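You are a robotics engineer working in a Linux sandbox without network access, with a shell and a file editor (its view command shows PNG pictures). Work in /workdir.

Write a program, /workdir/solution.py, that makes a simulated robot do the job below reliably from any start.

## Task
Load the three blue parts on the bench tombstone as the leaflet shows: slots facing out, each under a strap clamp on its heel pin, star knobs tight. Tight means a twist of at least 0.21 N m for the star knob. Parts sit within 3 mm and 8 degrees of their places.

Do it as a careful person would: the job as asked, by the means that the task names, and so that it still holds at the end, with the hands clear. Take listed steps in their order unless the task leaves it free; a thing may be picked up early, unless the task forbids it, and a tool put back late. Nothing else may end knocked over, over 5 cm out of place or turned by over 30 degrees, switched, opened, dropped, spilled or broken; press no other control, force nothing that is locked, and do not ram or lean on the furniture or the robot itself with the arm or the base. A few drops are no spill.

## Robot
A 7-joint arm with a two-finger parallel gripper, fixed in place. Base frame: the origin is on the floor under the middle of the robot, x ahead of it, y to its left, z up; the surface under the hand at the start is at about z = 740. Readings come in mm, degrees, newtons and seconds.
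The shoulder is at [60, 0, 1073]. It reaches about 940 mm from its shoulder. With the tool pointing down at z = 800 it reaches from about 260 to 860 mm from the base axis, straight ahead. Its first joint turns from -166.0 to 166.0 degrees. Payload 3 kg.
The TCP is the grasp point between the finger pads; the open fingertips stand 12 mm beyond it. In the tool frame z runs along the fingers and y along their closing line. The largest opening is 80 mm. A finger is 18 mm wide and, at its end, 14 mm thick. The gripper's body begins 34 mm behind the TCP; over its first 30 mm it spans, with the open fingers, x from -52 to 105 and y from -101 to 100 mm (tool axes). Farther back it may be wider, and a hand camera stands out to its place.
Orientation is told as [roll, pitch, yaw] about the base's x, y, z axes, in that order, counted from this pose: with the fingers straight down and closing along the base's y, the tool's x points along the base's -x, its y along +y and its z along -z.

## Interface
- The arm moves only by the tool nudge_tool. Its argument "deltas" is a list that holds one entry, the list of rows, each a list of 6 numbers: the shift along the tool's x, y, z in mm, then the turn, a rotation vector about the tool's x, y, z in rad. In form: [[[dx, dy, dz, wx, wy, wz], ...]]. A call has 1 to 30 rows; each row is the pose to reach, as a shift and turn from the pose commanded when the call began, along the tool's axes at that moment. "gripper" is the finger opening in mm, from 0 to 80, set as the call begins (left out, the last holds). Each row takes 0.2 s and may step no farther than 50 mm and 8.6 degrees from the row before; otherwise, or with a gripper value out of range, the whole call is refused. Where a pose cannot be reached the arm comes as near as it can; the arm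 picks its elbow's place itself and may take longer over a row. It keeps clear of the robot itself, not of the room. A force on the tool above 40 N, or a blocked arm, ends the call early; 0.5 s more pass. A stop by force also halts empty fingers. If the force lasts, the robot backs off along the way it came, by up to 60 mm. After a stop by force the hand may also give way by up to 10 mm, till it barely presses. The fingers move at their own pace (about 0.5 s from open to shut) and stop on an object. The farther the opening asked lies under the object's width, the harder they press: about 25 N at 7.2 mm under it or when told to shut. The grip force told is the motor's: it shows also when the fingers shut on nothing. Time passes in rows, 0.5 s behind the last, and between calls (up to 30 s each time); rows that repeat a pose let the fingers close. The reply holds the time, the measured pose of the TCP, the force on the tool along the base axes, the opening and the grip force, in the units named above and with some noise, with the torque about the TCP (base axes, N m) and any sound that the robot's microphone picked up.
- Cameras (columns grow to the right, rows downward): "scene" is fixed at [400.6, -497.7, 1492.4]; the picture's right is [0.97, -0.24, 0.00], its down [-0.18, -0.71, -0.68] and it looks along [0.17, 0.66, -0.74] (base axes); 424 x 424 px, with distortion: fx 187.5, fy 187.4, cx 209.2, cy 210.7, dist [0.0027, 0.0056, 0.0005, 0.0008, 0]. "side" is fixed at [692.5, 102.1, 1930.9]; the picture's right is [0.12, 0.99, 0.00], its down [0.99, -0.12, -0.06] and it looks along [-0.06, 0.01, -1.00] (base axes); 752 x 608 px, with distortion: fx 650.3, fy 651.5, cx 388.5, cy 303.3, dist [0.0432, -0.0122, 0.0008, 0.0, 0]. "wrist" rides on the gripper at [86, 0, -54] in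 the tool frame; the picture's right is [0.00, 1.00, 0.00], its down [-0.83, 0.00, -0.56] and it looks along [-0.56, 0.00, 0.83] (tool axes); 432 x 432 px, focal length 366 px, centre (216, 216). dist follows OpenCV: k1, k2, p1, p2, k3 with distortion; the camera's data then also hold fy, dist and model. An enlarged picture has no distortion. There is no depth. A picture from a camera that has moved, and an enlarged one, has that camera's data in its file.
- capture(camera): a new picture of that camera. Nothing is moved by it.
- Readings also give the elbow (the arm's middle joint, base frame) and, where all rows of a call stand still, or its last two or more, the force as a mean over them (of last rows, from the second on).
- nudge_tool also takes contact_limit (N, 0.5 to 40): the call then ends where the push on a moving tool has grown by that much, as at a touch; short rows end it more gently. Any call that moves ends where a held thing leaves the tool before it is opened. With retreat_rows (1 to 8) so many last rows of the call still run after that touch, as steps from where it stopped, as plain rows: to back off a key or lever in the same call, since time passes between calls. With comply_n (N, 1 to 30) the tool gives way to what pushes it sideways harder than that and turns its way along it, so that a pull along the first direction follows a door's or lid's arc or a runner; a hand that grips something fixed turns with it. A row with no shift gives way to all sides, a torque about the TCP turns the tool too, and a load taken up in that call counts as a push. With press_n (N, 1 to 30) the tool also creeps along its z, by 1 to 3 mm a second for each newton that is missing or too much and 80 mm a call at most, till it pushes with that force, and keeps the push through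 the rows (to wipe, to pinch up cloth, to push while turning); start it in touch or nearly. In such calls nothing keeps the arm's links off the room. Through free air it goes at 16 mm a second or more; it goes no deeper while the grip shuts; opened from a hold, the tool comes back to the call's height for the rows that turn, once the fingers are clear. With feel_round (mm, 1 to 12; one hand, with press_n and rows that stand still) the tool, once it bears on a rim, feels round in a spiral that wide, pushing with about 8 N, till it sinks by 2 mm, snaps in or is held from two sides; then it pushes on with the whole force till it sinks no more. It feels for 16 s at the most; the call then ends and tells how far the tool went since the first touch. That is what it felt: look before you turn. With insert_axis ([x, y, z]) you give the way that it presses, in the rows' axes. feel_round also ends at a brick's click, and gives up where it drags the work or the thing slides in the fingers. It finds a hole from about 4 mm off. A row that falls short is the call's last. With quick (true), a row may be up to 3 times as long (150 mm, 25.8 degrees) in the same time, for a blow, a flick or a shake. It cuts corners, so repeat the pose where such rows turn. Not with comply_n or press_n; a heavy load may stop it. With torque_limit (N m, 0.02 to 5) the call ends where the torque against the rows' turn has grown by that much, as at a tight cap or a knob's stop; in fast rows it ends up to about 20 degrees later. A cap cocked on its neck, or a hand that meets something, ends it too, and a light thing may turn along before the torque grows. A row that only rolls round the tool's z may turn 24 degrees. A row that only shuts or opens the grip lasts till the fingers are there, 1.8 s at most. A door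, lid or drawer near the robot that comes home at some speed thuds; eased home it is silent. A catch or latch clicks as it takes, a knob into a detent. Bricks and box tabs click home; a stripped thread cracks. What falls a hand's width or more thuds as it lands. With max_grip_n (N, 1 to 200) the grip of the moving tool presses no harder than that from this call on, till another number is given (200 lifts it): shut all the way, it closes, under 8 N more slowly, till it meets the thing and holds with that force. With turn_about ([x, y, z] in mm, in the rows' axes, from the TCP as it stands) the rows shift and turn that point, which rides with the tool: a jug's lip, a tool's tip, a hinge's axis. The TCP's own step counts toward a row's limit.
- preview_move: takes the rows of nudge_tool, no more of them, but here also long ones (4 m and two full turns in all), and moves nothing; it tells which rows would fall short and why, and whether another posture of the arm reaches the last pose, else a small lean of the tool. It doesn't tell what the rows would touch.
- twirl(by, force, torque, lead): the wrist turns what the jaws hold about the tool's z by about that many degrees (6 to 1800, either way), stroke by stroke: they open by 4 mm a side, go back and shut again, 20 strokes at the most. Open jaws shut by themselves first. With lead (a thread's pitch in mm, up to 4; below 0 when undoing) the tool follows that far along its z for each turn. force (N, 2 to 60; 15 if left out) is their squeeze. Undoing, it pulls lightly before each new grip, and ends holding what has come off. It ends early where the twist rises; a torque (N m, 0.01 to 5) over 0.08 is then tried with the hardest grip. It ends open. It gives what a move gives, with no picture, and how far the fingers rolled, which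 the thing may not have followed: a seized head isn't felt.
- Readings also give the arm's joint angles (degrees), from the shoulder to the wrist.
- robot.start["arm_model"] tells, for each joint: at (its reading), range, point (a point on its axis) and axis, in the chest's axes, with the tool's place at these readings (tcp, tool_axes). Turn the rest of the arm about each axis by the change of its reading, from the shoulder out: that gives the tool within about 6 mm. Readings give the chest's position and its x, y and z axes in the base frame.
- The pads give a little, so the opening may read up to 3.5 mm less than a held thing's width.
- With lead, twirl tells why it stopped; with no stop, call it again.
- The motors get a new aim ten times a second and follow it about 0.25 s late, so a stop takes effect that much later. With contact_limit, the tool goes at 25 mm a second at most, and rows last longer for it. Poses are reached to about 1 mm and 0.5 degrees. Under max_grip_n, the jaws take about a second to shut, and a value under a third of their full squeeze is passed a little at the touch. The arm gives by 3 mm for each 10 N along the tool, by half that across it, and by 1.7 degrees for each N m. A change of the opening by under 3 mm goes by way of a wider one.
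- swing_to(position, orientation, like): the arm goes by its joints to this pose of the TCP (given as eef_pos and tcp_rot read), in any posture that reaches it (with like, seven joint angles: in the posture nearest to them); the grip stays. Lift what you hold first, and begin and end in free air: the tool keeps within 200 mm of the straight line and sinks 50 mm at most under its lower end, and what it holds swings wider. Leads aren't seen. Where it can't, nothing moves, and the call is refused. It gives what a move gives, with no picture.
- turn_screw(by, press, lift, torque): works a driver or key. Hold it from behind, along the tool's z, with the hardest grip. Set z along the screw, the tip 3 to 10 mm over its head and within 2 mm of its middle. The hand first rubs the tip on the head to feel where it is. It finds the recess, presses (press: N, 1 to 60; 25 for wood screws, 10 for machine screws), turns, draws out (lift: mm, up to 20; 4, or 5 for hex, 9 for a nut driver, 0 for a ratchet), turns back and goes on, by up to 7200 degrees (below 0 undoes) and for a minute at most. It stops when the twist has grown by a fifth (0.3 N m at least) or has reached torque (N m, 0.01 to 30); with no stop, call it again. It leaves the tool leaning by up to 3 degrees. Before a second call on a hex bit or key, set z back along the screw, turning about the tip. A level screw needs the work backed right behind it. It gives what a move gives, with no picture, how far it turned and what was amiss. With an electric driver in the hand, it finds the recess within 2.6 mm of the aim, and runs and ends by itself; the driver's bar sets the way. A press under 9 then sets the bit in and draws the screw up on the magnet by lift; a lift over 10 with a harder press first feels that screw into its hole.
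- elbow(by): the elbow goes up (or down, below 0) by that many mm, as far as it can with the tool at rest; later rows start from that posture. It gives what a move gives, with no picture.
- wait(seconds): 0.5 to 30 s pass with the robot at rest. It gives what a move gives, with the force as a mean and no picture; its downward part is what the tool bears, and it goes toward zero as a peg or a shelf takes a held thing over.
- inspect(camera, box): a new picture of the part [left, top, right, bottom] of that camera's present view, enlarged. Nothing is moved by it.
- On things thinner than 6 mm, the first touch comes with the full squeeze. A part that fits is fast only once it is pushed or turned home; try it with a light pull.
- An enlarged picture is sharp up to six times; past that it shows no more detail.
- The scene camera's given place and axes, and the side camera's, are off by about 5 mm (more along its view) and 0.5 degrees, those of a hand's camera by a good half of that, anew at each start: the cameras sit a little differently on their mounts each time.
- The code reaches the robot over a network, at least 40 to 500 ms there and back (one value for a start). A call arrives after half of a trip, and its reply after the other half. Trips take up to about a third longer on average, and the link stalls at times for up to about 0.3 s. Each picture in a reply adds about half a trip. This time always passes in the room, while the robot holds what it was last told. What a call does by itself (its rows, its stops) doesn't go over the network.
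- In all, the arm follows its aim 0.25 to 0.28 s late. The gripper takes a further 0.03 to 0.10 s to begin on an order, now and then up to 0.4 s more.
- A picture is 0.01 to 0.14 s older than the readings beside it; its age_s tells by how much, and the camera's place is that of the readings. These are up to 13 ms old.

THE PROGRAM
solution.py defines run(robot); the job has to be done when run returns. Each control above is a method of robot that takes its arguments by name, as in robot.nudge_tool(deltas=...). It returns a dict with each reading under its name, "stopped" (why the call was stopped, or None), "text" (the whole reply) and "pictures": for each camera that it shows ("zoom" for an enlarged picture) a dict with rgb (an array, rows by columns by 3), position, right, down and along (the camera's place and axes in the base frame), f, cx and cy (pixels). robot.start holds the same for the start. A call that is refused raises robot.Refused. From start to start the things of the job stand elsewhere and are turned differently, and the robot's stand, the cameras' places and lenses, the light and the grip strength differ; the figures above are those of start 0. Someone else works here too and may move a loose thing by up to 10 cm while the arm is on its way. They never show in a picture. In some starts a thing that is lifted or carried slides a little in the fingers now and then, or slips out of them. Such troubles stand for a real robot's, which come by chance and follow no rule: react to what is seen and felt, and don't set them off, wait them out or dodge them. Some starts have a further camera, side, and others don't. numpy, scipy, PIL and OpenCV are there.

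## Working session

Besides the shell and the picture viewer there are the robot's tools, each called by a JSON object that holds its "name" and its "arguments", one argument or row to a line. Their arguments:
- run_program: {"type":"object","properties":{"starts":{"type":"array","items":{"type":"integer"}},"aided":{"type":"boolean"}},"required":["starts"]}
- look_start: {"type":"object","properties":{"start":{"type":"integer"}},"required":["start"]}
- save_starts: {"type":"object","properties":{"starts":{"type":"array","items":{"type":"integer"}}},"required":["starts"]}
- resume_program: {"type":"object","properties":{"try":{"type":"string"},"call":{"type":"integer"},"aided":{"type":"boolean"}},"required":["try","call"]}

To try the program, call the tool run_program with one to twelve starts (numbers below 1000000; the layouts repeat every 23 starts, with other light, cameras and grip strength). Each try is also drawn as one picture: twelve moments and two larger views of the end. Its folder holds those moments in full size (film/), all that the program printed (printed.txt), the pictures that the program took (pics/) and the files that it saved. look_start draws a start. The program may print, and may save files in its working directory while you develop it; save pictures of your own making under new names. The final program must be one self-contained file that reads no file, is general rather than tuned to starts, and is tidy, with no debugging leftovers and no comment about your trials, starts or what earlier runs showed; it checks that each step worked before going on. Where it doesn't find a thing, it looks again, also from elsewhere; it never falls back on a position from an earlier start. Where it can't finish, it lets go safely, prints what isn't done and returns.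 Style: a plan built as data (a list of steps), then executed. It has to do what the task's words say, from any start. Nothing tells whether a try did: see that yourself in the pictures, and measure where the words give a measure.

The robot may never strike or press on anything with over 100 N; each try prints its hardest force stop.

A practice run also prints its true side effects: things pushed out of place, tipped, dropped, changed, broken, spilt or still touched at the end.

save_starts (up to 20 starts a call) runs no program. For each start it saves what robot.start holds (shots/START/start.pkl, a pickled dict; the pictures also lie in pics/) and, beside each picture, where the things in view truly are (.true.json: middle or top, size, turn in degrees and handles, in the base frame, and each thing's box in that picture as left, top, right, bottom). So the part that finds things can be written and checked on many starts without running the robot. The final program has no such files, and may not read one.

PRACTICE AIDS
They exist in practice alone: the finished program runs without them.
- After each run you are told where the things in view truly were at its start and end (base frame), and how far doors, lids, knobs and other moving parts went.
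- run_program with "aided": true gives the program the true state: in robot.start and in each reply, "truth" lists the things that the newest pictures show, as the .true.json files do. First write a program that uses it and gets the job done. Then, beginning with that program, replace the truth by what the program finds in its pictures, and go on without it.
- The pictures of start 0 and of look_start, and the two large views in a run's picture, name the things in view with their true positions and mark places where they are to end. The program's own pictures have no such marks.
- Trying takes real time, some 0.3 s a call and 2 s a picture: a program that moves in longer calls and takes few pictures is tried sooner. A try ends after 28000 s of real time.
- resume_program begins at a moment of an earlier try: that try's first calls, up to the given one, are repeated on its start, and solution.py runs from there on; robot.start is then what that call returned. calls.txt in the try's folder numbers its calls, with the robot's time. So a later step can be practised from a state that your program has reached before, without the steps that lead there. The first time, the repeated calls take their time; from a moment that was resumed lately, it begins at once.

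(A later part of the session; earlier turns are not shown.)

```bash
cd /workdir; ls runs/042_start286 runs/042_start286/film | head -40; ls runs/042_start286/pics | tail -12; tail -30 runs/042_start286/calls.txt | cut -c1-200
```

```text
runs/042_start286:
calls.txt
film
film.png
pics
printed.txt
solution.py

runs/042_start286/film:
00_0s.png
01_27s.png
02_43s.png
03_95s.png
04_115s.png
05_147s.png
06_173s.png
07_219s.png
08_261s.png
09_329s.png
10_386s.png
11_477s.png
229_zoom.json
229_zoom.png
231_zoom.json
231_zoom.png
236_zoom.json
236_zoom.png
238_zoom.json
238_zoom.png
240_zoom.json
240_zoom.png
245_wrist.json
245_wrist.png
178 411.7 s inspect
179 416.2 s nudge_tool
180 417.3 s nudge_tool
181 420.2 s swing_to
182 420.6 s inspect
183 424.0 s swing_to
184 424.4 s inspect
185 428.5 s swing_to
186 428.9 s inspect
187 435.2 s nudge_tool
188 436.3 s nudge_tool
189 439.2 s swing_to
190 439.6 s inspect
191 442.9 s swing_to
192 443.2 s inspect
193 447.3 s swing_to
194 447.7 s inspect
195 453.3 s nudge_tool
196 454.4 s nudge_tool
197 457.4 s swing_to
198 457.7 s inspect
199 461.1 s swing_to
200 461.5 s inspect
201 465.6 s swing_to
202 466.0 s inspect
203 470.9 s nudge_tool
204 472.1 s nudge_tool
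205 473.7 s nudge_tool
206 476.4 s swing_to
207 476.8 s capture
```

View /workdir/runs/042_start286/film.png

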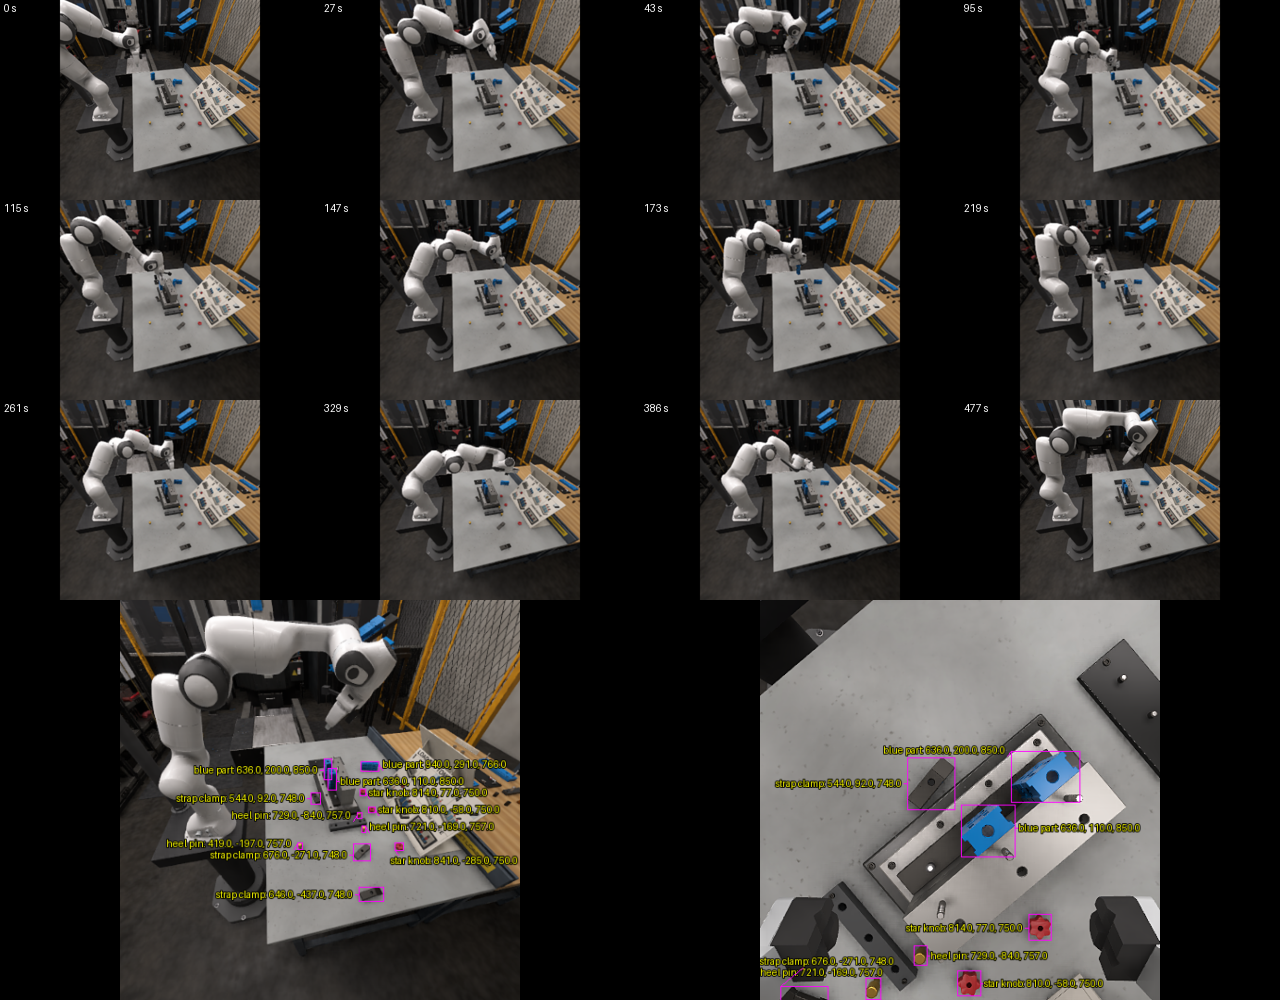

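```bash
cd /workdir && cat src/s6_planner.py
```

```text
# ---------------------------------------------------------------- choosing grasps

@dataclass
class Grasps:
    """Tool poses in a thing's frame, with the thing's width between the fingers and a cost."""
    frames: np.ndarray
    widths: np.ndarray
    costs: np.ndarray

    def __getitem__(self, index):
        return Grasps(self.frames[index], self.widths[index], self.costs[index])

    @staticmethod
    def around(kind, *holds):
        """From rows of (closing axis, width, points with a cost each, how far the tool may stay back from them)."""
        rows = []
        for axis, width, points, backs in holds:
            first = X if axis[2] else Z
            for closing in (axis, -axis):
                for lean in np.arange(0, 360, 7.5):
                    along = moved(turn(axis, lean), first)
                    rotation = np.c_[np.cross(closing, along), closing, along]
                    rows += [(pose(rotation, point - back * along), width, 0.06 * back + cost)
                             for *point, cost in points for back in backs]
        grasps = Grasps(*(np.array(column) for column in zip(*rows)))
        return grasps[HAND_BODY.at(grasps.frames).gaps(kind.boxes).min(1) > 4]


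@dataclass
class Handling:
    """How a kind of thing can be held, and how it can be set down to be taken anew."""
    grasps: Grasps
    symmetries: np.ndarray
    stagings: list      # (way to lie, tilt that it may be let go with)


def part_handling():
    points = [(0, 0, 52 + z, 0.15 * (abs(z) > 40)) for z in (-43, -34, -22, 0, 22, 34, 43)]
    rests = [rest for rest, _ in PART.rests] + [turn(Y, -90), turn(X, -90), turn(X, 180)]
    return Handling(grasps=Grasps.around(PART, (Y, 52, points, (0, 4)), (X, 28, points, (0, 10))),
                    symmetries=np.array([UPRIGHT, shift(0, 0, 104) @ turn(X, 180)]),
                    stagings=[(rest, 0) for rest in rests])


def pin_handling():
    head = (Y, 17.8, [(0, 0, 25, 0), (0, 0, 20, 0.5)], (0, 4.5, 7))
    off_middle = (Y, 17.8, [(x, 0, z, cost) for x in (-7.5, 7.5) for z, cost in ((27, 0.8), (32, 1.2))], (0,))
    lengthwise = (Z, 34, [(0, 0, 17, 1)], (5,))
    return Handling(grasps=Grasps.around(PIN, head, off_middle, lengthwise),
                    symmetries=np.array([turn(Z, angle) for angle in range(0, 360, 10)]),
                    stagings=[(rest, 0) for rest, _ in PIN.rests] + [(turn(Y, 90), 25)])


def strap_handling():
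    flanks = [(x, 0, 8, 0) for x in (-10, 2, 16, 30)] + [(-24, 0, 6, 0.5)]
    return Handling(grasps=Grasps.around(STRAP, (Y, 26, flanks, (0, 6.5, 9.5)), (Z, 15, flanks[:4], (0, 4))),
                    symmetries=UPRIGHT[None],
                    stagings=[(rest, 0) for rest, _ in STRAP.rests] + [(UPRIGHT, 15), (UPRIGHT, -15)])


def knob_handling():
    across = [(moved(turn(Z, angle), Y), width, [(0, 0, 15.5, cost), (0, 0, 4.5, cost + 0.5)], (0, 3))
              for angle, width, cost in ((0, 32, 0.3), (15, 31, 0), (30, 32, 0.3), (45, 31, 0))]
    lengthwise = (Z, 21, [(0, 0, 10.5, 1)], (0, 4))
    tilted = [(turn(Y, lying) @ turn(Z, roll), tilt) for lying, tilt in ((0, 23), (90, 16)) for roll in (-15, -45)]
    return Handling(grasps=Grasps.around(KNOB, *across, lengthwise),
                    symmetries=np.array([turn(Z, angle) for angle in range(0, 360, 60)]),
                    stagings=[(rest, 0) for rest, _ in KNOB.rests[:4]] + tilted)


@dataclass
class Pick:
    """One way to take a thing."""
    thing: Thing
    pose: np.ndarray    # the thing's pose, or a twin of it by symmetry
    grasp: Grasps       # one grasp, in that pose's frame
    tool: np.ndarray
    joints: np.ndarray
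    opening: float
    cost: float
    askew: bool


class Planner:
    """Finds grasps that suit both where a thing lies and where it is to go, if need be by way of a regrasp."""

    # The hand may come askew to a thing that is hemmed in. It may then sit crooked, so it is set down and taken anew.
    APPROACHES = ([(UPRIGHT, 5.0, 0.0), (UPRIGHT, 2.5, 0.8)]
                  + [(turn(axis, angle), 7.0, 3.0) for axis in (Z, X) for angle in (-12, 12)])
    RELEASE_GAP = 4.0
    REGRASP_COST = 3.0
    NO_WAY_ON_COST = 20.0

    def __init__(self, kinematics, scene):
        self.kinematics, self.scene = kinematics, scene
        self.handling = {PART: part_handling(), PIN: pin_handling(), STRAP: strap_handling(), KNOB: knob_handling()}
        self.failed_picks = []

    def rate(self, kind, poses, grasps, obstacles, gap, skew=UPRIGHT):
        """The cost of each grasp on a thing at each pose (infinite if it can't be), and the postures."""
        tools = poses[:, None] @ grasps.frames @ skew
        lean = angle_between(tools[..., :3, 2], -Z)
        lever = np.cross((poses @ np.r_[kind.middle, 1])[:, None, :3] - tools[..., :3, 3], Z)
        costs = grasps.costs + (lean / 45) ** 2 + 0.02 * np.abs(np.sum(lever * tools[..., :3, 1], -1))
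        costs[(lean > 75) | (np.abs(tools[..., 2, 1]) > 0.4)] = np.inf
        postures = np.zeros(costs.shape + (7,))
        for width in np.unique(grasps.widths):
            hand = HAND_BODY.grown(2.5) + fingers(width + 2 * gap)
            chosen = np.isfinite(costs) & (grasps.widths == width)
            above = hand.at(tools[chosen]).corners()[..., 2].min((1, 2)) > TABLE_HEIGHT + 1
            costs[chosen] += np.where(above, 0, np.inf)
            chosen &= np.isfinite(costs)
            room = hand.at(tools[chosen]).gaps(obstacles, 8).min(1)
            costs[chosen] += np.where(room > 1, 0.03 * (8 - room) ** 2, np.inf)
        chosen = np.isfinite(costs)
        if chosen.any():
            joints, reached = self.kinematics.solve(tools[chosen])
            reached &= self.kinematics.solve(shift(50 * Z) @ tools[chosen], joints)[1]
            room = self.kinematics.link_gaps(joints, obstacles + TABLE.at(self.scene.bench))
            strain = self.kinematics.strain(joints) + 0.1 * np.maximum(20 - room, 0)
            costs[chosen] += np.where(reached & (room > 4), strain, np.inf)
            postures[chosen] = joints
        return costs, postures

    def rate_places(self, kind, station, grasps, without=None, margin=0.0):
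        """The poses of a thing at a station, and the costs and postures of each grasp there."""
        poses = self.scene.place_for(kind, station) @ self.handling[kind].symmetries
        if kind is PIN:
            # Where the fingertips would meet the block, the pin is left to slide the last of its way.
            poses = np.concatenate([shift(early * Z) @ poses for early in (2, 7)])
        obstacles = self.scene.obstacles(without, table=False).grown(margin)
        costs, postures = self.rate(kind, poses, grasps, obstacles, self.RELEASE_GAP)
        costs += 0.2 * (poses[:, 2:3, 3] - poses[:, 2, 3].min()) * (kind is PIN)
        if kind is KNOB:
            # It is turned about the tool's axis, and the last joint needs room for that.
            costs[:, angle_between(grasps.frames[:, :3, 2], -Z) > 5] = np.inf
            costs += 0.02 * np.maximum(postures[..., 6] - self.kinematics.low[6] - 70, 0)
        return poses, costs, postures

    def free_spot(self, without):
        """A place on the table with room all round, away from the edges and at an easy reach."""
        local = np.array([(x, y, 0) for x in range(-300, 200, 20) for y in range(-520, 530, 20)])
        spots = moved(self.scene.bench, local) * [1, 1, 0] + TABLE_HEIGHT * Z
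        room = self.scene.obstacles(without, table=False).distances(spots + 20 * Z)
        edge = np.min(TABLE.halves[0, :2] - np.abs(local - TABLE.frames[0, :3, 3])[:, :2], 1)
        reach = np.linalg.norm((spots - self.kinematics.shoulder)[:, :2], axis=1)
        strain = np.maximum(np.abs(reach - 530) - 50, 0)
        return spots[np.argmax(np.minimum(room, 160) + 0.5 * np.minimum(edge, 170) - 0.4 * strain)]

    def rate_stagings(self, kind, station, grasps, without=None, height=0.0):
        """Poses to set a thing down in, and the cost of each grasp there with the way on to the station."""
        handling, spot = self.handling[kind], self.free_spot(without)
        obstacles = self.scene.obstacles(without, table=False)
        if station is not None:
            last = self.rate_places(kind, station, handling.grasps, without)[1].min(0)
            fitting, last = handling.grasps[np.isfinite(last)], last[np.isfinite(last)]
        poses, onward = [], []
        for rest, tilt in handling.stagings:
            yaws = [turn(Z, yaw) for yaw in range(0, 360, 30)]
            poses += [kind.resting(yaw @ turn(Y, tilt) @ rest, spot) for yaw in yaws]
            costs = np.full(len(yaws), self.NO_WAY_ON_COST + angle_between(rest[:3, 2], Z) / 10)
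            if station is not None and len(last):
                lying = np.array([kind.resting(yaw @ rest, spot) for yaw in yaws])
                costs = np.minimum(costs, (self.rate(kind, lying, fitting, obstacles, 5)[0] + last).min(1))
            onward.append(costs + self.REGRASP_COST + abs(tilt) / 10 + 0.3 * (rest[2, 2] < 0.9))
        poses = shift(height * Z) @ np.array(poses)
        costs, postures = self.rate(kind, poses, grasps, obstacles, self.RELEASE_GAP)
        return poses, costs + np.concatenate(onward)[:, None] + height / 2, postures

    def picks(self, thing, obstacles):
        """For each grasp, the best way to take a thing with it, or None."""
        handling = self.handling[thing.kind]
        poses = thing.pose @ handling.symmetries
        picks = [None] * len(handling.grasps.costs)
        for skew, gap, extra in self.APPROACHES:
            if extra > 1 and any(pick and pick.cost < 2.5 for pick in picks):
                break
            costs, postures = self.rate(thing.kind, poses, handling.grasps, obstacles, gap, skew)
            for failed in self.failed_picks:
                apart = inverse(failed) @ poses[:, None] @ handling.grasps.frames @ skew
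                costs += 1.5 * ((np.linalg.norm(apart[..., :3, 3], axis=-1) < 10) & (np.trace(apart, 0, -2, -1) > 3.92))
            for index in np.flatnonzero(np.isfinite(costs.min(0))):
                variant = np.argmin(costs[:, index])
                cost, grasp = costs[variant, index] + extra, handling.grasps[[index]]
                if picks[index] is None or cost < picks[index].cost:
                    picks[index] = Pick(thing, poses[variant], grasp, poses[variant] @ grasp.frames[0] @ skew,
                                        postures[variant, index], grasp.widths[0] + 2 * gap, cost, skew is not UPRIGHT)
        return picks

    def best_pick(self, thing, station):
        """The best way to take a thing to a station (or, with none, to a free spot), or None."""
        picks = self.picks(thing, self.scene.obstacles(thing, table=False))
        grasps = self.handling[thing.kind].grasps[[pick is not None for pick in picks]]
        picks = [pick for pick in picks if pick]
        if not picks:
            return None
        costs = np.array([pick.cost for pick in picks])
        onward = np.full(len(picks), np.inf)
        if station is not None:
            onward = self.rate_places(thing.kind, station, grasps, thing)[1].min(0)
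            onward[[pick.askew for pick in picks]] = np.inf
        if (costs + onward).min() > costs.min() + self.REGRASP_COST + 1:
            onward = np.minimum(onward, self.rate_stagings(thing.kind, station, grasps, thing)[1].min(0))
        best = picks[np.argmin(costs + onward)]
        best.cost = (costs + onward).min()
        return best if np.isfinite(best.cost) else None

    def best_place(self, kind, station, grasp, askew):
        """Where a held thing goes next: its pose, the posture, and whether that is the station."""
        options = []
        if station is not None and not askew:
            options.append((*self.rate_places(kind, station, grasp, margin=-1.5), True))
        for height, bearable in ((0, self.REGRASP_COST + 2), (4, self.NO_WAY_ON_COST), (12, 1000)):
            if all(option[1].min() > bearable for option in options):
                options.append((*self.rate_stagings(kind, station, grasp, height=height), False))
        poses, costs, postures, final = min(options, key=lambda option: option[1].min())
        if not np.isfinite(costs.min()):
            raise Trouble(f"no place to set the {kind.name} down as it is held")
        best = np.argmin(costs[:, 0])
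        return poses[best], postures[best, 0], final

    def is_free(self, thing, obstacles):
        """Whether a thing can be taken straight and with the hand about upright."""
        handling = self.handling[thing.kind]
        lean = angle_between((thing.pose @ handling.grasps.frames)[:, :3, 2], -Z)
        plain = handling.grasps[lean < 25]
        return np.isfinite(self.rate(thing.kind, thing.pose @ handling.symmetries, plain, obstacles, 5)[0]).any()

    def best_drag(self, thing):
        """A short way to drag a thing free, by its middle or else by its near end, or None."""
        obstacles = self.scene.obstacles(thing, table=False)
        top = thing.points[thing.points[:, 2] > thing.top - 0.5]
        plumb_line = np.linspace(np.r_[thing.middle[:2], thing.top], thing.middle, 60)
        middle = plumb_line[np.argmin(thing.boxes.distances(plumb_line))]
        nearest = top[np.argmin(np.linalg.norm(top - self.kinematics.shoulder, axis=1))]
        for spot, margin in ((middle, 0), (middle, -3), (nearest + 8 * unit(middle - nearest), 0)):
            drag = self.drag_by(thing, spot, obstacles.grown(margin))
            if drag:
                return drag
        return None

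    def presses(self, thing, spot, obstacles):
        """The ways to press the shut fingertips on a spot of a thing: flat, or leaning on one edge."""
        ways = [(0, -7), (0, 0), (0, 7)] + [(lean, -9 * np.sign(lean)) for lean in (-25, -15, -7, 7, 15, 25, 40, 52)]
        tools, costs = [], []
        for (lean, aside), yaw in product(ways, range(0, 360, 10)):
            frame = pose(self.scene.bench[:3, :3], spot) @ turn(Z, yaw) @ turn(Y, lean) @ DOWN
            tools.append(frame @ shift(-aside, 0, -FINGERTIP))
            costs.append(0.05 * abs(aside))
        presses = Grasps(inverse(thing.pose) @ np.array(tools), np.zeros(len(tools)), np.array(costs))
        return presses[np.isfinite(self.rate(thing.kind, thing.pose[None], presses, obstacles, 0)[0][0])]

    def drag_by(self, thing, spot, obstacles):
        """The shortest drag by a spot that frees a thing: first tool pose, its posture and last pose; or None."""
        presses, middle = self.presses(thing, spot, obstacles), thing.middle
        if not len(presses.costs):
            return None
        room = min(thing.boxes.gaps(obstacles).min() - 0.5, 3)
        twists = (0,) if thing.kind is KNOB else (0, -20, 20, -35, 35, -50, 50)
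        for length, twist, bearing in product((25, 50, 75, 100, 130, 160, 200, 240), twists, range(0, 360, 10)):
            way = moved(turn(Z, bearing), length * X)
            path = np.array([shift(middle + share * way) @ turn(Z, share * twist) @ shift(-middle) @ thing.pose
                             for share in np.linspace(0, 1, 4 + length // 20)])
            if thing.kind.boxes.at(path).gaps(obstacles, 5).min() < room:
                continue
            if not self.is_free(Thing(thing.kind, path[-1]), obstacles.grown(4)):
                continue
            costs, postures = self.rate(thing.kind, path, presses, obstacles, 0)
            costs = np.where(np.abs(np.diff(postures, axis=0)).max((0, 2)) < 45, costs.max(0), np.inf)
            if np.isfinite(costs.min()):
                best = np.argmin(costs)
                return path[0] @ presses.frames[best], postures[0, best], path[-1] @ presses.frames[best]
        return None
```

```bash
cd /workdir && cat t59.py; echo ------; cat t60.py; echo ------; cat src/s8_job.py
```

```text
"""dry run: all three things of a kind in the same rest, where they started"""
from t30 import *
kind={'s':STRAP,'p':PART,'n':PIN,'k':KNOB}[sys.argv[1]]; rests=list(map(int,sys.argv[2].split(',')))
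for n in map(int,sys.argv[3:]):
  for ri in rests:
    g=np.random.default_rng(n*10+ri); arm,S=full_scene(n)
    for k in KINDS[:KINDS.index(kind)]:
        for th,st in zip(S.loose(k),STATIONS): th.pose=S.place_for(k,st); th.station=st
    for th in S.loose(kind):
        ob=S.obstacles(th,table=False); m=th.middle
        while 1:
            T=kind.resting(turn(Z,g.uniform(0,360))@kind.rests[ri][0],np.r_[m[:2]+g.normal(0,25,2),740])
            if kind.boxes.at(T).gaps(ob).min()>0: break
        th.pose=T
    J=Dry(arm,S); ok='FAIL loop'; t=time.time()
    try:
        for _ in range(16):
            todo=[q for q in (Step('load',kind,x) for x in STATIONS) if not J.is_done(q)]
            if not todo: ok='ok'; break
            J.load(todo[0])
    except Trouble as e: ok='FAIL '+str(e)+' '+str([(moved(inverse(S.bench),t.middle).round()[:2],round(np.linalg.norm(t.middle[:2]-[60,0]))) for t in S.loose(kind)])
    print(f'L{n}',kind.name[-5:],'rest',ri,f'{time.time()-t:.0f}s',ok,' '.join(J.o),flush=True)
------
"""dry run from a saved state: t60.py DIR CALL s|p|n|k"""
from t30 import *
from st import job_at
j=job_at(sys.argv[1],int(sys.argv[2])); kind={'s':STRAP,'p':PART,'n':PIN,'k':KNOB}[sys.argv[3]]
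J=Dry(j.arm,j.scene); ok='FAIL loop'
try:
    for _ in range(12):
        todo=[q for q in (Step('load',kind,x) for x in STATIONS) if not J.is_done(q)]
        if not todo: ok='ok'; break
        J.load(todo[0])
except Trouble as e: ok='FAIL '+str(e)
print(ok,' '.join(J.o))
------


# ---------------------------------------------------------------- handling

class Hands:
    """Takes things, sets them down and fits them."""

    TOUCH = 5.0
    AHEAD = 55.0        # of the tombstone's face, where a part is brought before it is fitted

    def __init__(self, eyes):
        self.eyes, self.pilot, self.scene, self.arm = eyes, eyes.pilot, eyes.scene, eyes.pilot.arm
        self.held = None
        self.width = 0.0
        self.askew = False
        self.setbacks = 0

    def hold(self, held):
        """Note what is in the hand, with its pose in the tool frame."""
        self.held = held
        self.pilot.load = held.boxes if held else Boxes()

    def grasp(self):
        return Grasps(inverse(self.held.pose)[None], np.array([self.width]), np.zeros(1))

    def tip_height(self, tool):
        return fingers(self.arm.opening).at(tool).corners()[..., 2].min()

    def shortfall(self, tool, step):
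        """Go gently to a tool pose; tell how far above it something stopped the hand."""
        self.arm.line(tool, step=step, contact_limit=self.TOUCH)
        if self.held and self.arm.opening < self.width - 6:
            raise Trouble(f"the {self.held.kind.name} slipped out")
        return self.arm.tool[2, 3] - tool[2, 3]

    def lower(self, tool, step=10.0):
        if self.shortfall(tool, step) > 2.5:
            raise Trouble("something is in the way")

    def come_over(self, thing, tool, joints, up=Z):
        """Bring the fingertips just over a thing, look once more, and return the tool pose put right."""
        self.pilot.hover(tool, joints)
        lift = shift((thing.top - self.tip_height(tool) + 14) * up / up[2])
        self.lower(lift @ tool)
        correction = self.eyes.confirm(thing)
        if correction is None:
            raise Trouble(f"the {thing.kind.name} is not where it was")
        self.pilot.align(lift @ correction @ tool)
        return correction @ tool

    def take(self, pick):
        thing = pick.thing
        self.arm.grip(pick.opening)
        closing = (pick.pose @ pick.grasp.frames[0])[:3, 1]
        tool = self.come_over(thing, pick.tool, pick.joints, up=Z - closing[2] * closing)
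        self.lower(tool, 3.0)
        self.arm.grip(pick.grasp.widths[0] - 2)
        self.arm.grip(0)
        log(f"  gripped {self.arm.opening} off {(inverse(tool) @ self.arm.tool)[:3, 3].round(1)}")
        if abs(self.arm.opening - pick.grasp.widths[0] + 0.5) > 3.5:
            self.arm.grip(pick.opening)
            raise Trouble(f"the fingers did not shut well on the {thing.kind.name}")
        miss = (inverse(tool) @ self.arm.tool)[:3, 3] * [1, 0, 1]
        self.scene.things.remove(thing)
        self.width, self.askew, self.setbacks = self.arm.opening, pick.askew, 0
        self.hold(Thing(thing.kind, shift(-miss) @ inverse(pick.grasp.frames[0])))
        if not self.pilot.rise():
            raise Trouble(f"the {thing.kind.name} did not come up well")

    def drag(self, thing, first, joints, last):
        """Press the shut fingertips on a thing and draw it over the table."""
        self.arm.grip(0)
        tool = self.come_over(thing, first, joints)
        if self.shortfall(shift(-10 * Z) @ tool, 1.5) < 1 or self.tip_height(self.arm.tool) > thing.top + 3:
            raise Trouble(f"the fingertips did not meet the top of the {thing.kind.name}")
        press = dict(press_n=10 if thing.kind is STRAP else 6, insert_axis=(-tool[2, :3]).tolist())
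        self.arm.stand(5, **press)
        self.arm.line(last @ inverse(first) @ self.arm.aim, step=9, turn_step=2, **press)
        thing.pose = self.arm.tool @ inverse(first) @ thing.pose
        self.arm.stand(1)
        self.pilot.rise()

    def come_with(self, plan):
        """Bring the held thing over the pose that a plan gives for its grasp, however it has slid."""
        for _ in range(3):
            target, joints, final = plan(self.grasp(), self.askew)
            ahead = self.AHEAD if final and self.held.kind is PART else 0
            self.pilot.hover(shift(-ahead * self.scene.bench[:3, 0]) @ target @ inverse(self.held.pose), joints)
            seen = self.eyes.in_hand(self.held)
            if seen is None and not final:
                return target, final
            if seen is None:
                raise Trouble(f"the {self.held.kind.name} is not seen in the hand")
            change = seen.pose @ inverse(self.held.pose)
            self.hold(seen)
            if np.linalg.norm(change[:3, 3]) < 2.5 and np.linalg.norm(rotation_vector(change)) < 3:
                return target, final
        raise Trouble(f"the {self.held.kind.name} keeps sliding")

    def let_go(self, pose_, station=None):
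        self.scene.things.append(Thing(self.held.kind, pose_, station))
        self.hold(None)
        self.arm.line(self.arm.tool)
        self.arm.grip(self.width + 2 * Planner.RELEASE_GAP)

    def set_down(self, target):
        tool = target @ inverse(self.held.pose)
        self.lower(shift(20 * Z) @ tool)
        self.pilot.align(shift(18 * Z) @ tool)
        if self.shortfall(shift(-2 * Z) @ tool, 1.0) > 18:
            raise Trouble("something is in the way")
        self.let_go(target)
        self.pilot.rise()

    def insert(self, target, station):
        """Slide the held thing on its dowel or stud or into its hole, and let go only once it is well in."""
        kind = self.held.kind
        seat = self.scene.place_for(kind, station)
        tool = target @ inverse(self.held.pose)
        early = moved(target, kind.points)[:, 2].min() - seat[2, 3]
        entry = shift((kind.depth - early + 3.5) * Z) @ tool
        if kind is PART:
            off_the_face = shift(2 * Z - 5 * seat[:3, 0]) @ entry
            self.lower(shift((self.arm.aim - entry)[2, 3] * Z) @ off_the_face)
            self.lower(off_the_face)
        else:
            self.lower(shift(5 * Z) @ entry)
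        self.pilot.align(entry)
        log(f"  entry off {(self.arm.tool - entry)[:3, 3].round(1)}")
        beyond = 0 if kind is PIN else 6
        left = self.shortfall(shift(-beyond * Z) @ tool, 1.0) - beyond + early
        log(f"  left {left:.1f} early {early:.1f} off {(self.arm.tool - tool)[:3, 3].round(1)} force {self.arm.reading['ft_force']}")
        if left < -5:
            raise Trouble(f"the {kind.name} did not come to rest")
        bearable = max(7, early + 3)
        if kind is not KNOB and left > bearable:
            self.arm.stand(3, press_n=8, feel_round=3, insert_axis=(-tool[2, :3]).tolist())
            left = self.arm.tool[2, 3] - tool[2, 3] + early
            log(f"  felt: left {left:.1f} off {(self.arm.tool - tool)[:3, 3].round(1)} {self.arm.reading['text'].splitlines()[-1]}")
            if left > bearable:
                raise Trouble(f"the {kind.name} did not go in")
        if kind is KNOB:
            self.start_thread()
        self.let_go(seat, station)
        self.pilot.rise()

    def start_thread(self):
        """Turn the held knob on its stud until a light pull no longer lifts it."""
        for feeling in ({}, dict(feel_round=2)):
            self.arm.stand(4, press_n=4, **feeling)
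            self.arm.line(self.arm.aim @ turn(Z, 100), press_n=4, turn_step=12)
            self.arm.stand(1)
            height = self.arm.tool[2, 3]
            self.arm.line(shift(5 * Z) @ self.arm.aim, step=0.5, contact_limit=7)
            log(f"  pulled {self.arm.tool[2, 3] - height:.1f} from {height:.1f} {self.arm.reading['ft_force']} {self.arm.stopped} {self.arm.joints[6]}")
            if self.arm.tool[2, 3] < height + 2.5:
                return
        raise Trouble("the star knob did not catch its thread")

    def put_down_here(self):
        """As a last resort, lower the held thing on to whatever is under it."""
        self.arm.line(shift((TABLE_HEIGHT - self.arm.aim[2, 3]) * Z) @ self.arm.aim, step=4, contact_limit=self.TOUCH)
        self.let_go(self.arm.tool @ self.held.pose)
        self.pilot.rise()


class Wrist:
    """Runs a knob down its thread and tightens it."""

    THREAD_PITCH = 1.25
    TIGHT, AMPLY_TIGHT = 0.22, 0.28     # N m, as the mean of five readings
    FIRMEST = 0.6                       # N m
    OPENING = 48.0
    HIGHEST, LOWEST = 16.0, 8.0     # of the grasp point, over the top of the stud
    WOUND_BACK = -110.0             # the last joint, with room for a long turn

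    def __init__(self, pilot):
        self.pilot, self.arm = pilot, pilot.arm

    def screw_down(self, stud):
        tools = np.array([shift(stud + self.HIGHEST * Z) @ turn(Z, yaw) @ DOWN for yaw in range(0, 360, 15)])
        joints, reached = self.arm.kinematics.solve(tools)
        best = np.argmin(np.where(reached, np.abs(joints[:, 6] - self.WOUND_BACK), np.inf))
        self.arm.grip(self.OPENING)
        self.pilot.hover(tools[best], joints[best])
        if not self.arm.line(tools[best], step=5, contact_limit=Hands.TOUCH):
            raise Trouble("something is in the way")
        for _ in range(7):
            self.arm.call("twirl", by=1800, force=15, torque=0.2, lead=self.THREAD_PITCH)
            log(f"  twirl {self.arm.tool[:3, 3].round(1)} {self.arm.reading['clock']} {self.arm.joints} {self.arm.stopped} {self.arm.reading['fingers rolled']}")
            seated = self.arm.stopped
            self.wind_back(stud, self.LOWEST if seated else self.arm.tool[2, 3] - stud[2])
            if seated and self.tighten():
                self.pilot.rise()
                return
        raise Trouble("the star knob does not come tight")

    def wind_back(self, stud, height):
        """With the fingers open round the knob, roll back and come upright over the stud again."""
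        self.arm.grip(self.OPENING)
        place = shift(stud + np.clip(height, self.LOWEST, self.HIGHEST) * Z)
        yaw, angle = heading(self.arm.tool[:3, 1]) - 90, self.arm.joints[6] - self.WOUND_BACK
        for share in (0.5, 1):
            self.arm.line(place @ turn(Z, yaw + share * angle) @ DOWN, turn_step=8)
        self.pilot.align(self.arm.aim)

    def tighten(self):
        """Roll on with the hardest grip, past where the fingers slip; tell whether the knob then bears the twist."""
        self.arm.grip(0)
        if self.arm.opening < 25:
            raise Trouble("the star knob is not on its stud")
        self.arm.line(self.arm.aim @ turn(Z, 110), turn_step=12, torque_limit=self.FIRMEST)
        log(f"  roll {self.arm.stopped} j7 {self.arm.joints[6]}")
        twists, borne = [], 0.0
        while len(twists) < 45 and borne < self.AMPLY_TIGHT:
            self.arm.line(self.arm.aim @ turn(Z, 2))
            twists.append(self.arm.reading["wrist_torque"][2])
            borne = max(borne, sum(twists[-5:]) / 5)
        log(f"  twists {twists} grip {self.arm.reading['finger_force']} j7 {self.arm.joints[6]}")
        self.arm.grip(self.OPENING)
        return borne >= self.TIGHT


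# ---------------------------------------------------------------- the job

@dataclass(frozen=True)
class Step:
    """One line of the plan; its action names a method of Job."""
    action: str
    kind: Kind = None
    station: float = None

    def __str__(self):
        where = "" if self.station is None else f" at the {STATION_NAMES[self.station]} station"
        return self.action + (f" {self.kind.name}" if self.kind else "") + where


PLAN = [
    Step("survey"),
    *[Step("load", PART, station) for station in STATIONS],
    Step("inspect", PART),
    Step("clear"),
    *[Step("load", PIN, station) for station in STATIONS],
    Step("inspect", PIN),
    *[Step("load", STRAP, station) for station in STATIONS],
    Step("inspect", STRAP),
    *[Step(action, KNOB, station) for station in STATIONS for action in ("load", "tighten")],
    Step("inspect", KNOB),
]
WIND_UP = [Step("withdraw")]
TRIES_PER_STEP = 24


class Job:
    """Carries out the steps of the plan."""

    def __init__(self, robot):
        self.arm, self.scene = Arm(robot), Scene()
        self.pilot = Pilot(self.arm, self.scene)
        self.eyes = Eyes(self.pilot)
        self.hands, self.wrist = Hands(self.eyes), Wrist(self.pilot)
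        self.planner = Planner(self.arm.kinematics, self.scene)
        self.finished = set()
        self.troubled = False

    def is_done(self, step):
        if step.station is None:
            return step in self.finished
        thing = self.scene.loaded(step.kind, step.station)
        return thing is not None and (step.action == "load" or thing.tight)

    def survey(self, step):
        self.eyes.survey(self.eyes.find_bench())
        self.finished.add(step)

    def inspect(self, step):
        loaded = [other for other in PLAN if other.action == "load" and self.is_done(other)]
        self.eyes.inspect()
        if not all(map(self.is_done, loaded)):
            raise Trouble("something is not in its place")
        self.finished.add(step)

    def tighten(self, step):
        self.wrist.screw_down(self.scene.place_for(KNOB, step.station)[:3, 3])
        self.scene.loaded(KNOB, step.station).tight = True

    def clear(self, step):
        """Bring out what the arm could no longer reach once the tombstone is loaded."""
        fixed = self.scene.obstacles(*self.scene.things, table=False)
        full = sum(map(self.scene.room_for, STATIONS), fixed)
        for thing in self.scene.things:
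            if thing.station is None and not any(self.planner.picks(thing, full.grown(1))):
                log(f"  clearing {thing.kind.name}")
                return self.move(thing, None)
        self.finished.add(step)

    def load(self, step):
        """Bring the easiest thing of a kind towards a station, after whatever lies in its place."""
        for thing in self.scene.in_the_way(step.station):
            return self.move(thing, step.station if thing.kind is step.kind else None)
        things = self.scene.loose(step.kind)
        if not things:
            raise Hopeless(f"no {step.kind.name} is to be seen")
        picks = [self.planner.best_pick(thing, step.station) for thing in things]
        self.move(things[int(np.argmin([pick.cost if pick else np.inf for pick in picks]))], step.station)

    def move(self, thing, station):
        """Take a thing one stage on its way to a station or, with none, to a free spot."""
        self.eyes.examine(thing.middle, 3 if thing.kind is PART else 2)
        found = [other for other in self.scene.near(thing.middle, 130) if other.kind is thing.kind]
        if not found:
            raise Trouble(f"the {thing.kind.name} is gone from its place")
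        thing = found[0]
        pick = self.planner.best_pick(thing, station)
        if pick is None:
            return self.make_room(thing)
        log(f"  {thing.kind.name} at {thing.middle.round(1)} cost {pick.cost:.1f} lean {angle_between(pick.tool[:3, 2], -Z):.0f} grasp {pick.grasp.frames[0][:3, 3].round(1)}")
        try:
            self.hands.take(pick)
        except Trouble:
            self.planner.failed_picks.append(pick.tool)
            raise
        self.deliver(station)

    def make_room(self, thing):
        """Make a thing that is hemmed in or too far away fit to be taken."""
        may_topple = np.ptp(thing.points[:, 2]) > 30
        remedies = (self.move_neighbour, self.drag_free) if may_topple else (self.drag_free, self.move_neighbour)
        if not any(remedy(thing) for remedy in remedies):
            raise Trouble(f"the {thing.kind.name} cannot be reached")

    def drag_free(self, thing):
        drag = self.planner.best_drag(thing)
        if drag:
            log(f"  dragging {thing.kind.name} by {(drag[2] - drag[0])[:3, 3].round()}")
            self.hands.drag(thing, *drag)
        return drag is not None

    def move_neighbour(self, thing):
        for other in self.scene.near(thing.middle, 170)[1:]:
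            if self.planner.best_pick(other, None):
                self.move(other, None)
                return True
        return False

    def deliver(self, station):
        target, final = self.hands.come_with(partial(self.planner.best_place, self.hands.held.kind, station))
        if final:
            self.hands.insert(target, station)
        else:
            log(f"  staging at {target[:3, 3].round()}")
            self.hands.set_down(target)

    def withdraw(self, step):
        if self.scene.bench is not None:
            self.arm.grip(FULL_OPENING)
            self.eyes.look((-60, 0, 100), 420)
        self.finished.add(step)

    def recover(self, step):
        """After trouble, come back into free air; if something fell, see where it went and what it hit."""
        self.arm.stand(2)
        lost = self.hands.held and self.arm.opening < self.hands.width - 6
        if lost:
            self.hands.hold(None)
        self.pilot.rise()
        if (lost or step.action == "tighten") and any(thing.station is not None for thing in self.scene.things):
            self.eyes.inspect()
        if step.action != "survey" and not self.hands.held and not self.scene.is_complete():
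            self.eyes.survey()

    def attempt(self, step):
        """Work on a step. What is still in the hand goes first: to its station, or else back to the table."""
        if self.troubled:
            self.troubled = False
            self.recover(step)
        elif not self.hands.held:
            getattr(self, step.action)(step)
        else:
            self.hands.setbacks += 1
            if self.hands.setbacks > 5:
                self.hands.put_down_here()
            else:
                self.deliver(step.station if self.hands.held.kind is step.kind and self.hands.setbacks < 3 else None)

    def execute(self, plan):
        """Work on the first open step of a plan until none is left or one won't succeed; return those left."""
        tries = dict.fromkeys(plan, 0)
        while (pending := [step for step in plan if not self.is_done(step)]) and tries[pending[0]] < TRIES_PER_STEP:
            step = pending[0]
            tries[step] += 1
            log(f"{step} ({self.arm.reading['clock']:.0f} s)")
            try:
                self.attempt(step)
            except Exception as trouble:
                log("" if isinstance(trouble, Trouble) else "CRASH " + __import__("traceback").format_exc())
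                print(f"{step}: {trouble}")
                self.troubled = True
                tries[step] += isinstance(trouble, Hopeless) * TRIES_PER_STEP // 4
        return pending


def run(robot):
    job = Job(robot)
    undone = job.execute(PLAN) + job.execute(WIND_UP)
    print("Not done: " + "; ".join(map(str, undone)) if undone else "The tombstone is loaded and the knobs are tight.")
```

```bash
cd /workdir && cat src/s5_pilot.py; sed -n 340,420p solution.py
```

```text
# ---------------------------------------------------------------- ways through free air

class Pilot:
    """Takes the arm through free air, along ways checked against the scene."""

    HOVERING_HEIGHT = TABLE_HEIGHT + 125
    CARRYING_HEIGHTS = TABLE_HEIGHT + np.array([145, 180, 215])
    CRUISING_HEIGHTS = TABLE_HEIGHT + np.array([250, 320, 390])
    BERTH = 22.0

    def __init__(self, arm, scene):
        self.arm, self.scene, self.kinematics = arm, scene, arm.kinematics
        self.load = Boxes()

    def hand(self):
        return HAND_BODY + fingers(self.arm.opening) + self.load

    def gaps(self, joints):
        obstacles = self.scene.obstacles()
        hand = self.hand().at(self.kinematics.forward(joints)[0])
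        return np.minimum(hand.gaps(obstacles).min(1), self.kinematics.link_gaps(joints, obstacles))

    def free(self, postures, berth):
        """Whether the way through some postures keeps a berth, or near its ends at least what room they have."""
        if np.any(self.gaps(np.array(postures))[1:-1] < berth):
            return False
        for start, end in zip(postures, postures[1:]):
            shares = np.linspace(0, 1, int(np.abs(end - start).max() / 2.5) + 3)[:, None]
            gaps = self.gaps(start + shares * (end - start))
            if gaps.min() < min(berth, gaps[0] - 1, gaps[-1] - 1):
                return False
        return True

    def raised(self, joints, height, drawn_in=0):
        """A posture above the given one with the hand at least at a height, drawn in farther if need be."""
        tool = self.kinematics.forward(joints[None])[0][0]
        rise = max(height - self.hand().at(tool).corners()[..., 2].min(), 0)
        inward = unit((self.kinematics.shoulder - tool[:3, 3]) * [1, 1, 0])
        tools = np.array([shift(rise * Z + way * inward) @ tool for way in range(drawn_in, 250, 30)])
        postures, reached = self.kinematics.solve(tools, joints)
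        return postures[np.argmax(reached)]

    def routes(self, start, end):
        """Lists of postures to pass on the way, the lowest first: a load is carried no higher than it must be."""
        yield []
        for height in self.CARRYING_HEIGHTS if len(self.load.halves) else ():
            first, last = self.raised(start, height), self.raised(end, height)
            yield from ([self.raised((start + end) / 2, height, drawn_in)] for drawn_in in (0, 60, 120))
            yield from ([first], [last], [first, last])
        for height in self.CRUISING_HEIGHTS:
            first, last = self.raised(start, height), self.raised(end, height)
            yield from ([first], [last], [first, last], [first, self.raised((first + last) / 2, height + 40), last])

    def go(self, tool, joints):
        """Swing to a tool pose, round or over whatever is in the way."""
        start = self.arm.joints
        for berth in (self.BERTH, self.BERTH / 2):
            for route in self.routes(start, joints):
                postures = [start] + route
                if self.free(postures + [joints], berth):
                    for begin, end in zip(postures, route):
                        self.follow(begin, end)
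                    return self.follow(postures[-1], joints, tool)
        self.arm.line(shift(40 * Z) @ self.arm.aim, step=5, contact_limit=8)
        self.arm.call("elbow", by=60)
        raise Trouble("no free way")

    def follow(self, begin, end, tool=None):
        """Swing from one posture to another, in halves if it is far or the arm declines."""
        span = np.abs((end - begin) * [1, 1, 1, 1, 1, 1, 0.55]).max()
        if span < 100 and self.arm.swing(self.kinematics.forward(end[None])[0][0] if tool is None else tool, end):
            return
        if span < 12:
            self.kinematics.declined.append(end)
            raise Trouble("the arm finds no way")
        self.follow(begin, (begin + end) / 2)
        self.follow((begin + end) / 2, end, tool)

    def above(self, tool, joints):
        """The lowest pose straight above a tool pose that is in free air, and its posture."""
        least = max(self.HOVERING_HEIGHT - self.hand().at(tool).corners()[..., 2].min(), 0)
        tools = np.array([shift(rise * Z) @ tool for rise in np.arange(0, 260, 10)])
        postures, reached = self.kinematics.solve(tools, joints)
        merits = np.minimum(self.gaps(postures), self.BERTH) + np.minimum(tools[:, 2, 3] - tool[2, 3], least)
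        best = np.argmax(np.where(reached, merits, -np.inf))
        return tools[best], postures[best]

    def hover(self, tool, joints):
        self.go(*self.above(tool, joints))

    def align(self, tool):
        """Make a short move that ends as exactly as the arm can."""
        if not self.arm.swing(tool):
            self.arm.line(tool, step=3)

    def rise(self):
        """Go straight up into free air; tell whether nothing stopped that."""
        return self.arm.line(self.above(self.arm.aim, self.arm.joints)[0], step=15)

    def viewpoints(self, point, range_, slants):
        """Tool poses, postures and lines of sight from which a point can be seen."""
        tools = np.array([looking_at(point, range_, yaw, slant) for yaw in range(0, 360, 20) for slant in slants])
        joints, reached = self.kinematics.solve(tools)
        tools, joints = tools[reached], joints[reached]
        clear = self.gaps(joints) > self.BERTH + 8
        return tools[clear], joints[clear], (tools[clear] @ CAMERA_MOUNT)[:, :3, 2]

    def effort(self, joints):
        way = np.abs((joints - self.arm.joints) * [1, 1, 1, 1, 0.5, 0.5, 0.3]).max(-1)
        return way + 300 * self.kinematics.refusals(joints)

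    def face(self, point, range_, sight):
        """Aim the camera at a point, as nearly as possible along a line of sight."""
        for nearer in (1.0, 0.85, 0.7):
            tools, joints, sights = self.viewpoints(point, range_ * nearer, (-30, -15, 0, 15, 30, 42))
            if len(tools):
                best = np.argmin(angle_between(sights, sight) + 0.08 * self.effort(joints))
                return self.go(tools[best], joints[best])
        raise Trouble("no place to look from")
        except self.robot.Refused:
            return False
        self.aim = self.tool if self.stopped else tool
        if self.stopped:
            raise Trouble(f"the arm was stopped on its way ({self.stopped})")
        return True

    def line(self, tool, step=30.0, turn_step=5.0, rest=0, **options):
        """Go straight to a pose; tell whether the way was free."""
        while True:
            way = inverse(self.aim) @ tool
            whole = np.r_[way[:3, 3], np.radians(rotation_vector(way))]
            count = int(max(np.linalg.norm(whole[:3]) / step, np.linalg.norm(whole[3:]) / np.radians(turn_step))) + 1
            now = min(count, 30 - rest)
            rows = [(whole * min(k + 1, now) / count).tolist() for k in range(now + rest)]
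            self.note(self.robot.nudge_tool(deltas=[rows], **options))
            self.aim = between(self.aim, tool, now / count)
            if self.stopped or distance(self.aim, self.tool) > 8:
                self.aim = self.tool
                return False
            if now == count:
                return True

    def grip(self, opening):
        self.line(self.aim, rest=2, gripper=float(np.clip(opening, 0, FULL_OPENING)))

    def call(self, control, **arguments):
        """Use a control that leaves the tool in a place of its own choosing."""
        self.note(getattr(self.robot, control)(**arguments))
        self.aim = self.tool
        return self.reading

    def stand(self, rows=3, **options):
        return self.call("nudge_tool", deltas=[[[0.0] * 6] * rows], **options)


def looking_at(point, range_, yaw, slant):
    """The tool pose whose camera sees a point from that far, slanted from straight above."""
    tool = turn(Z, yaw) @ turn(Y, CAMERA_PITCH - slant) @ DOWN
    camera = tool @ CAMERA_MOUNT
    return shift(point - camera[:3, 2] * range_ - camera[:3, 3]) @ tool


# ---------------------------------------------------------------- pictures

COLOURS = {"blue": np.array([-1.0, 0, 1.0]), "gold": np.array([0, 1.8, -1.8]),
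           "red": np.array([1.1, -1.6, 0.5]), "dark": np.full(3, -1 / 3)}


class View:
    """One picture of the wrist camera, with the tool's pose and opening at that time."""

    def __init__(self, camera, picture, opening, range_=None):
        self.camera = camera
        self.rgb = picture["rgb"].astype(np.float32)
        self.size = np.array(self.rgb.shape[1::-1])
        self.focal = picture["f"]
        self.centre = np.array([picture["cx"], picture["cy"]])
        axes = Rotation.from_matrix(np.c_[picture["right"], picture["down"], picture["along"]]).as_matrix()
        self.told = pose(axes, picture["position"])
        self.opening = opening
        self.tints, self.purities = {}, {}
        self.place()
        self.range = range_ or max(self.eye[2] - TABLE_HEIGHT, 120)

    def place(self):
        """Work out the poses of tool and camera from the present calibration."""
        told = shift(self.camera.bias[:3]) @ turned_in_place(self.told, turn(self.camera.bias[3:]))
        self.tool = told @ inverse(CAMERA_MOUNT)
        self.frame = told @ self.camera.correction
        self.eye = self.frame[:3, 3]
        self.hand = fingers(self.opening).grown(1.5).at(self.tool)

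    def local(self, points):
        return (points - self.eye) @ self.frame[:3, :3]

    def project(self, points):
        local = self.local(points)
        return self.centre + self.focal * local[..., :2] / np.maximum(local[..., 2:], 1)

    def rays(self, pixels):
```

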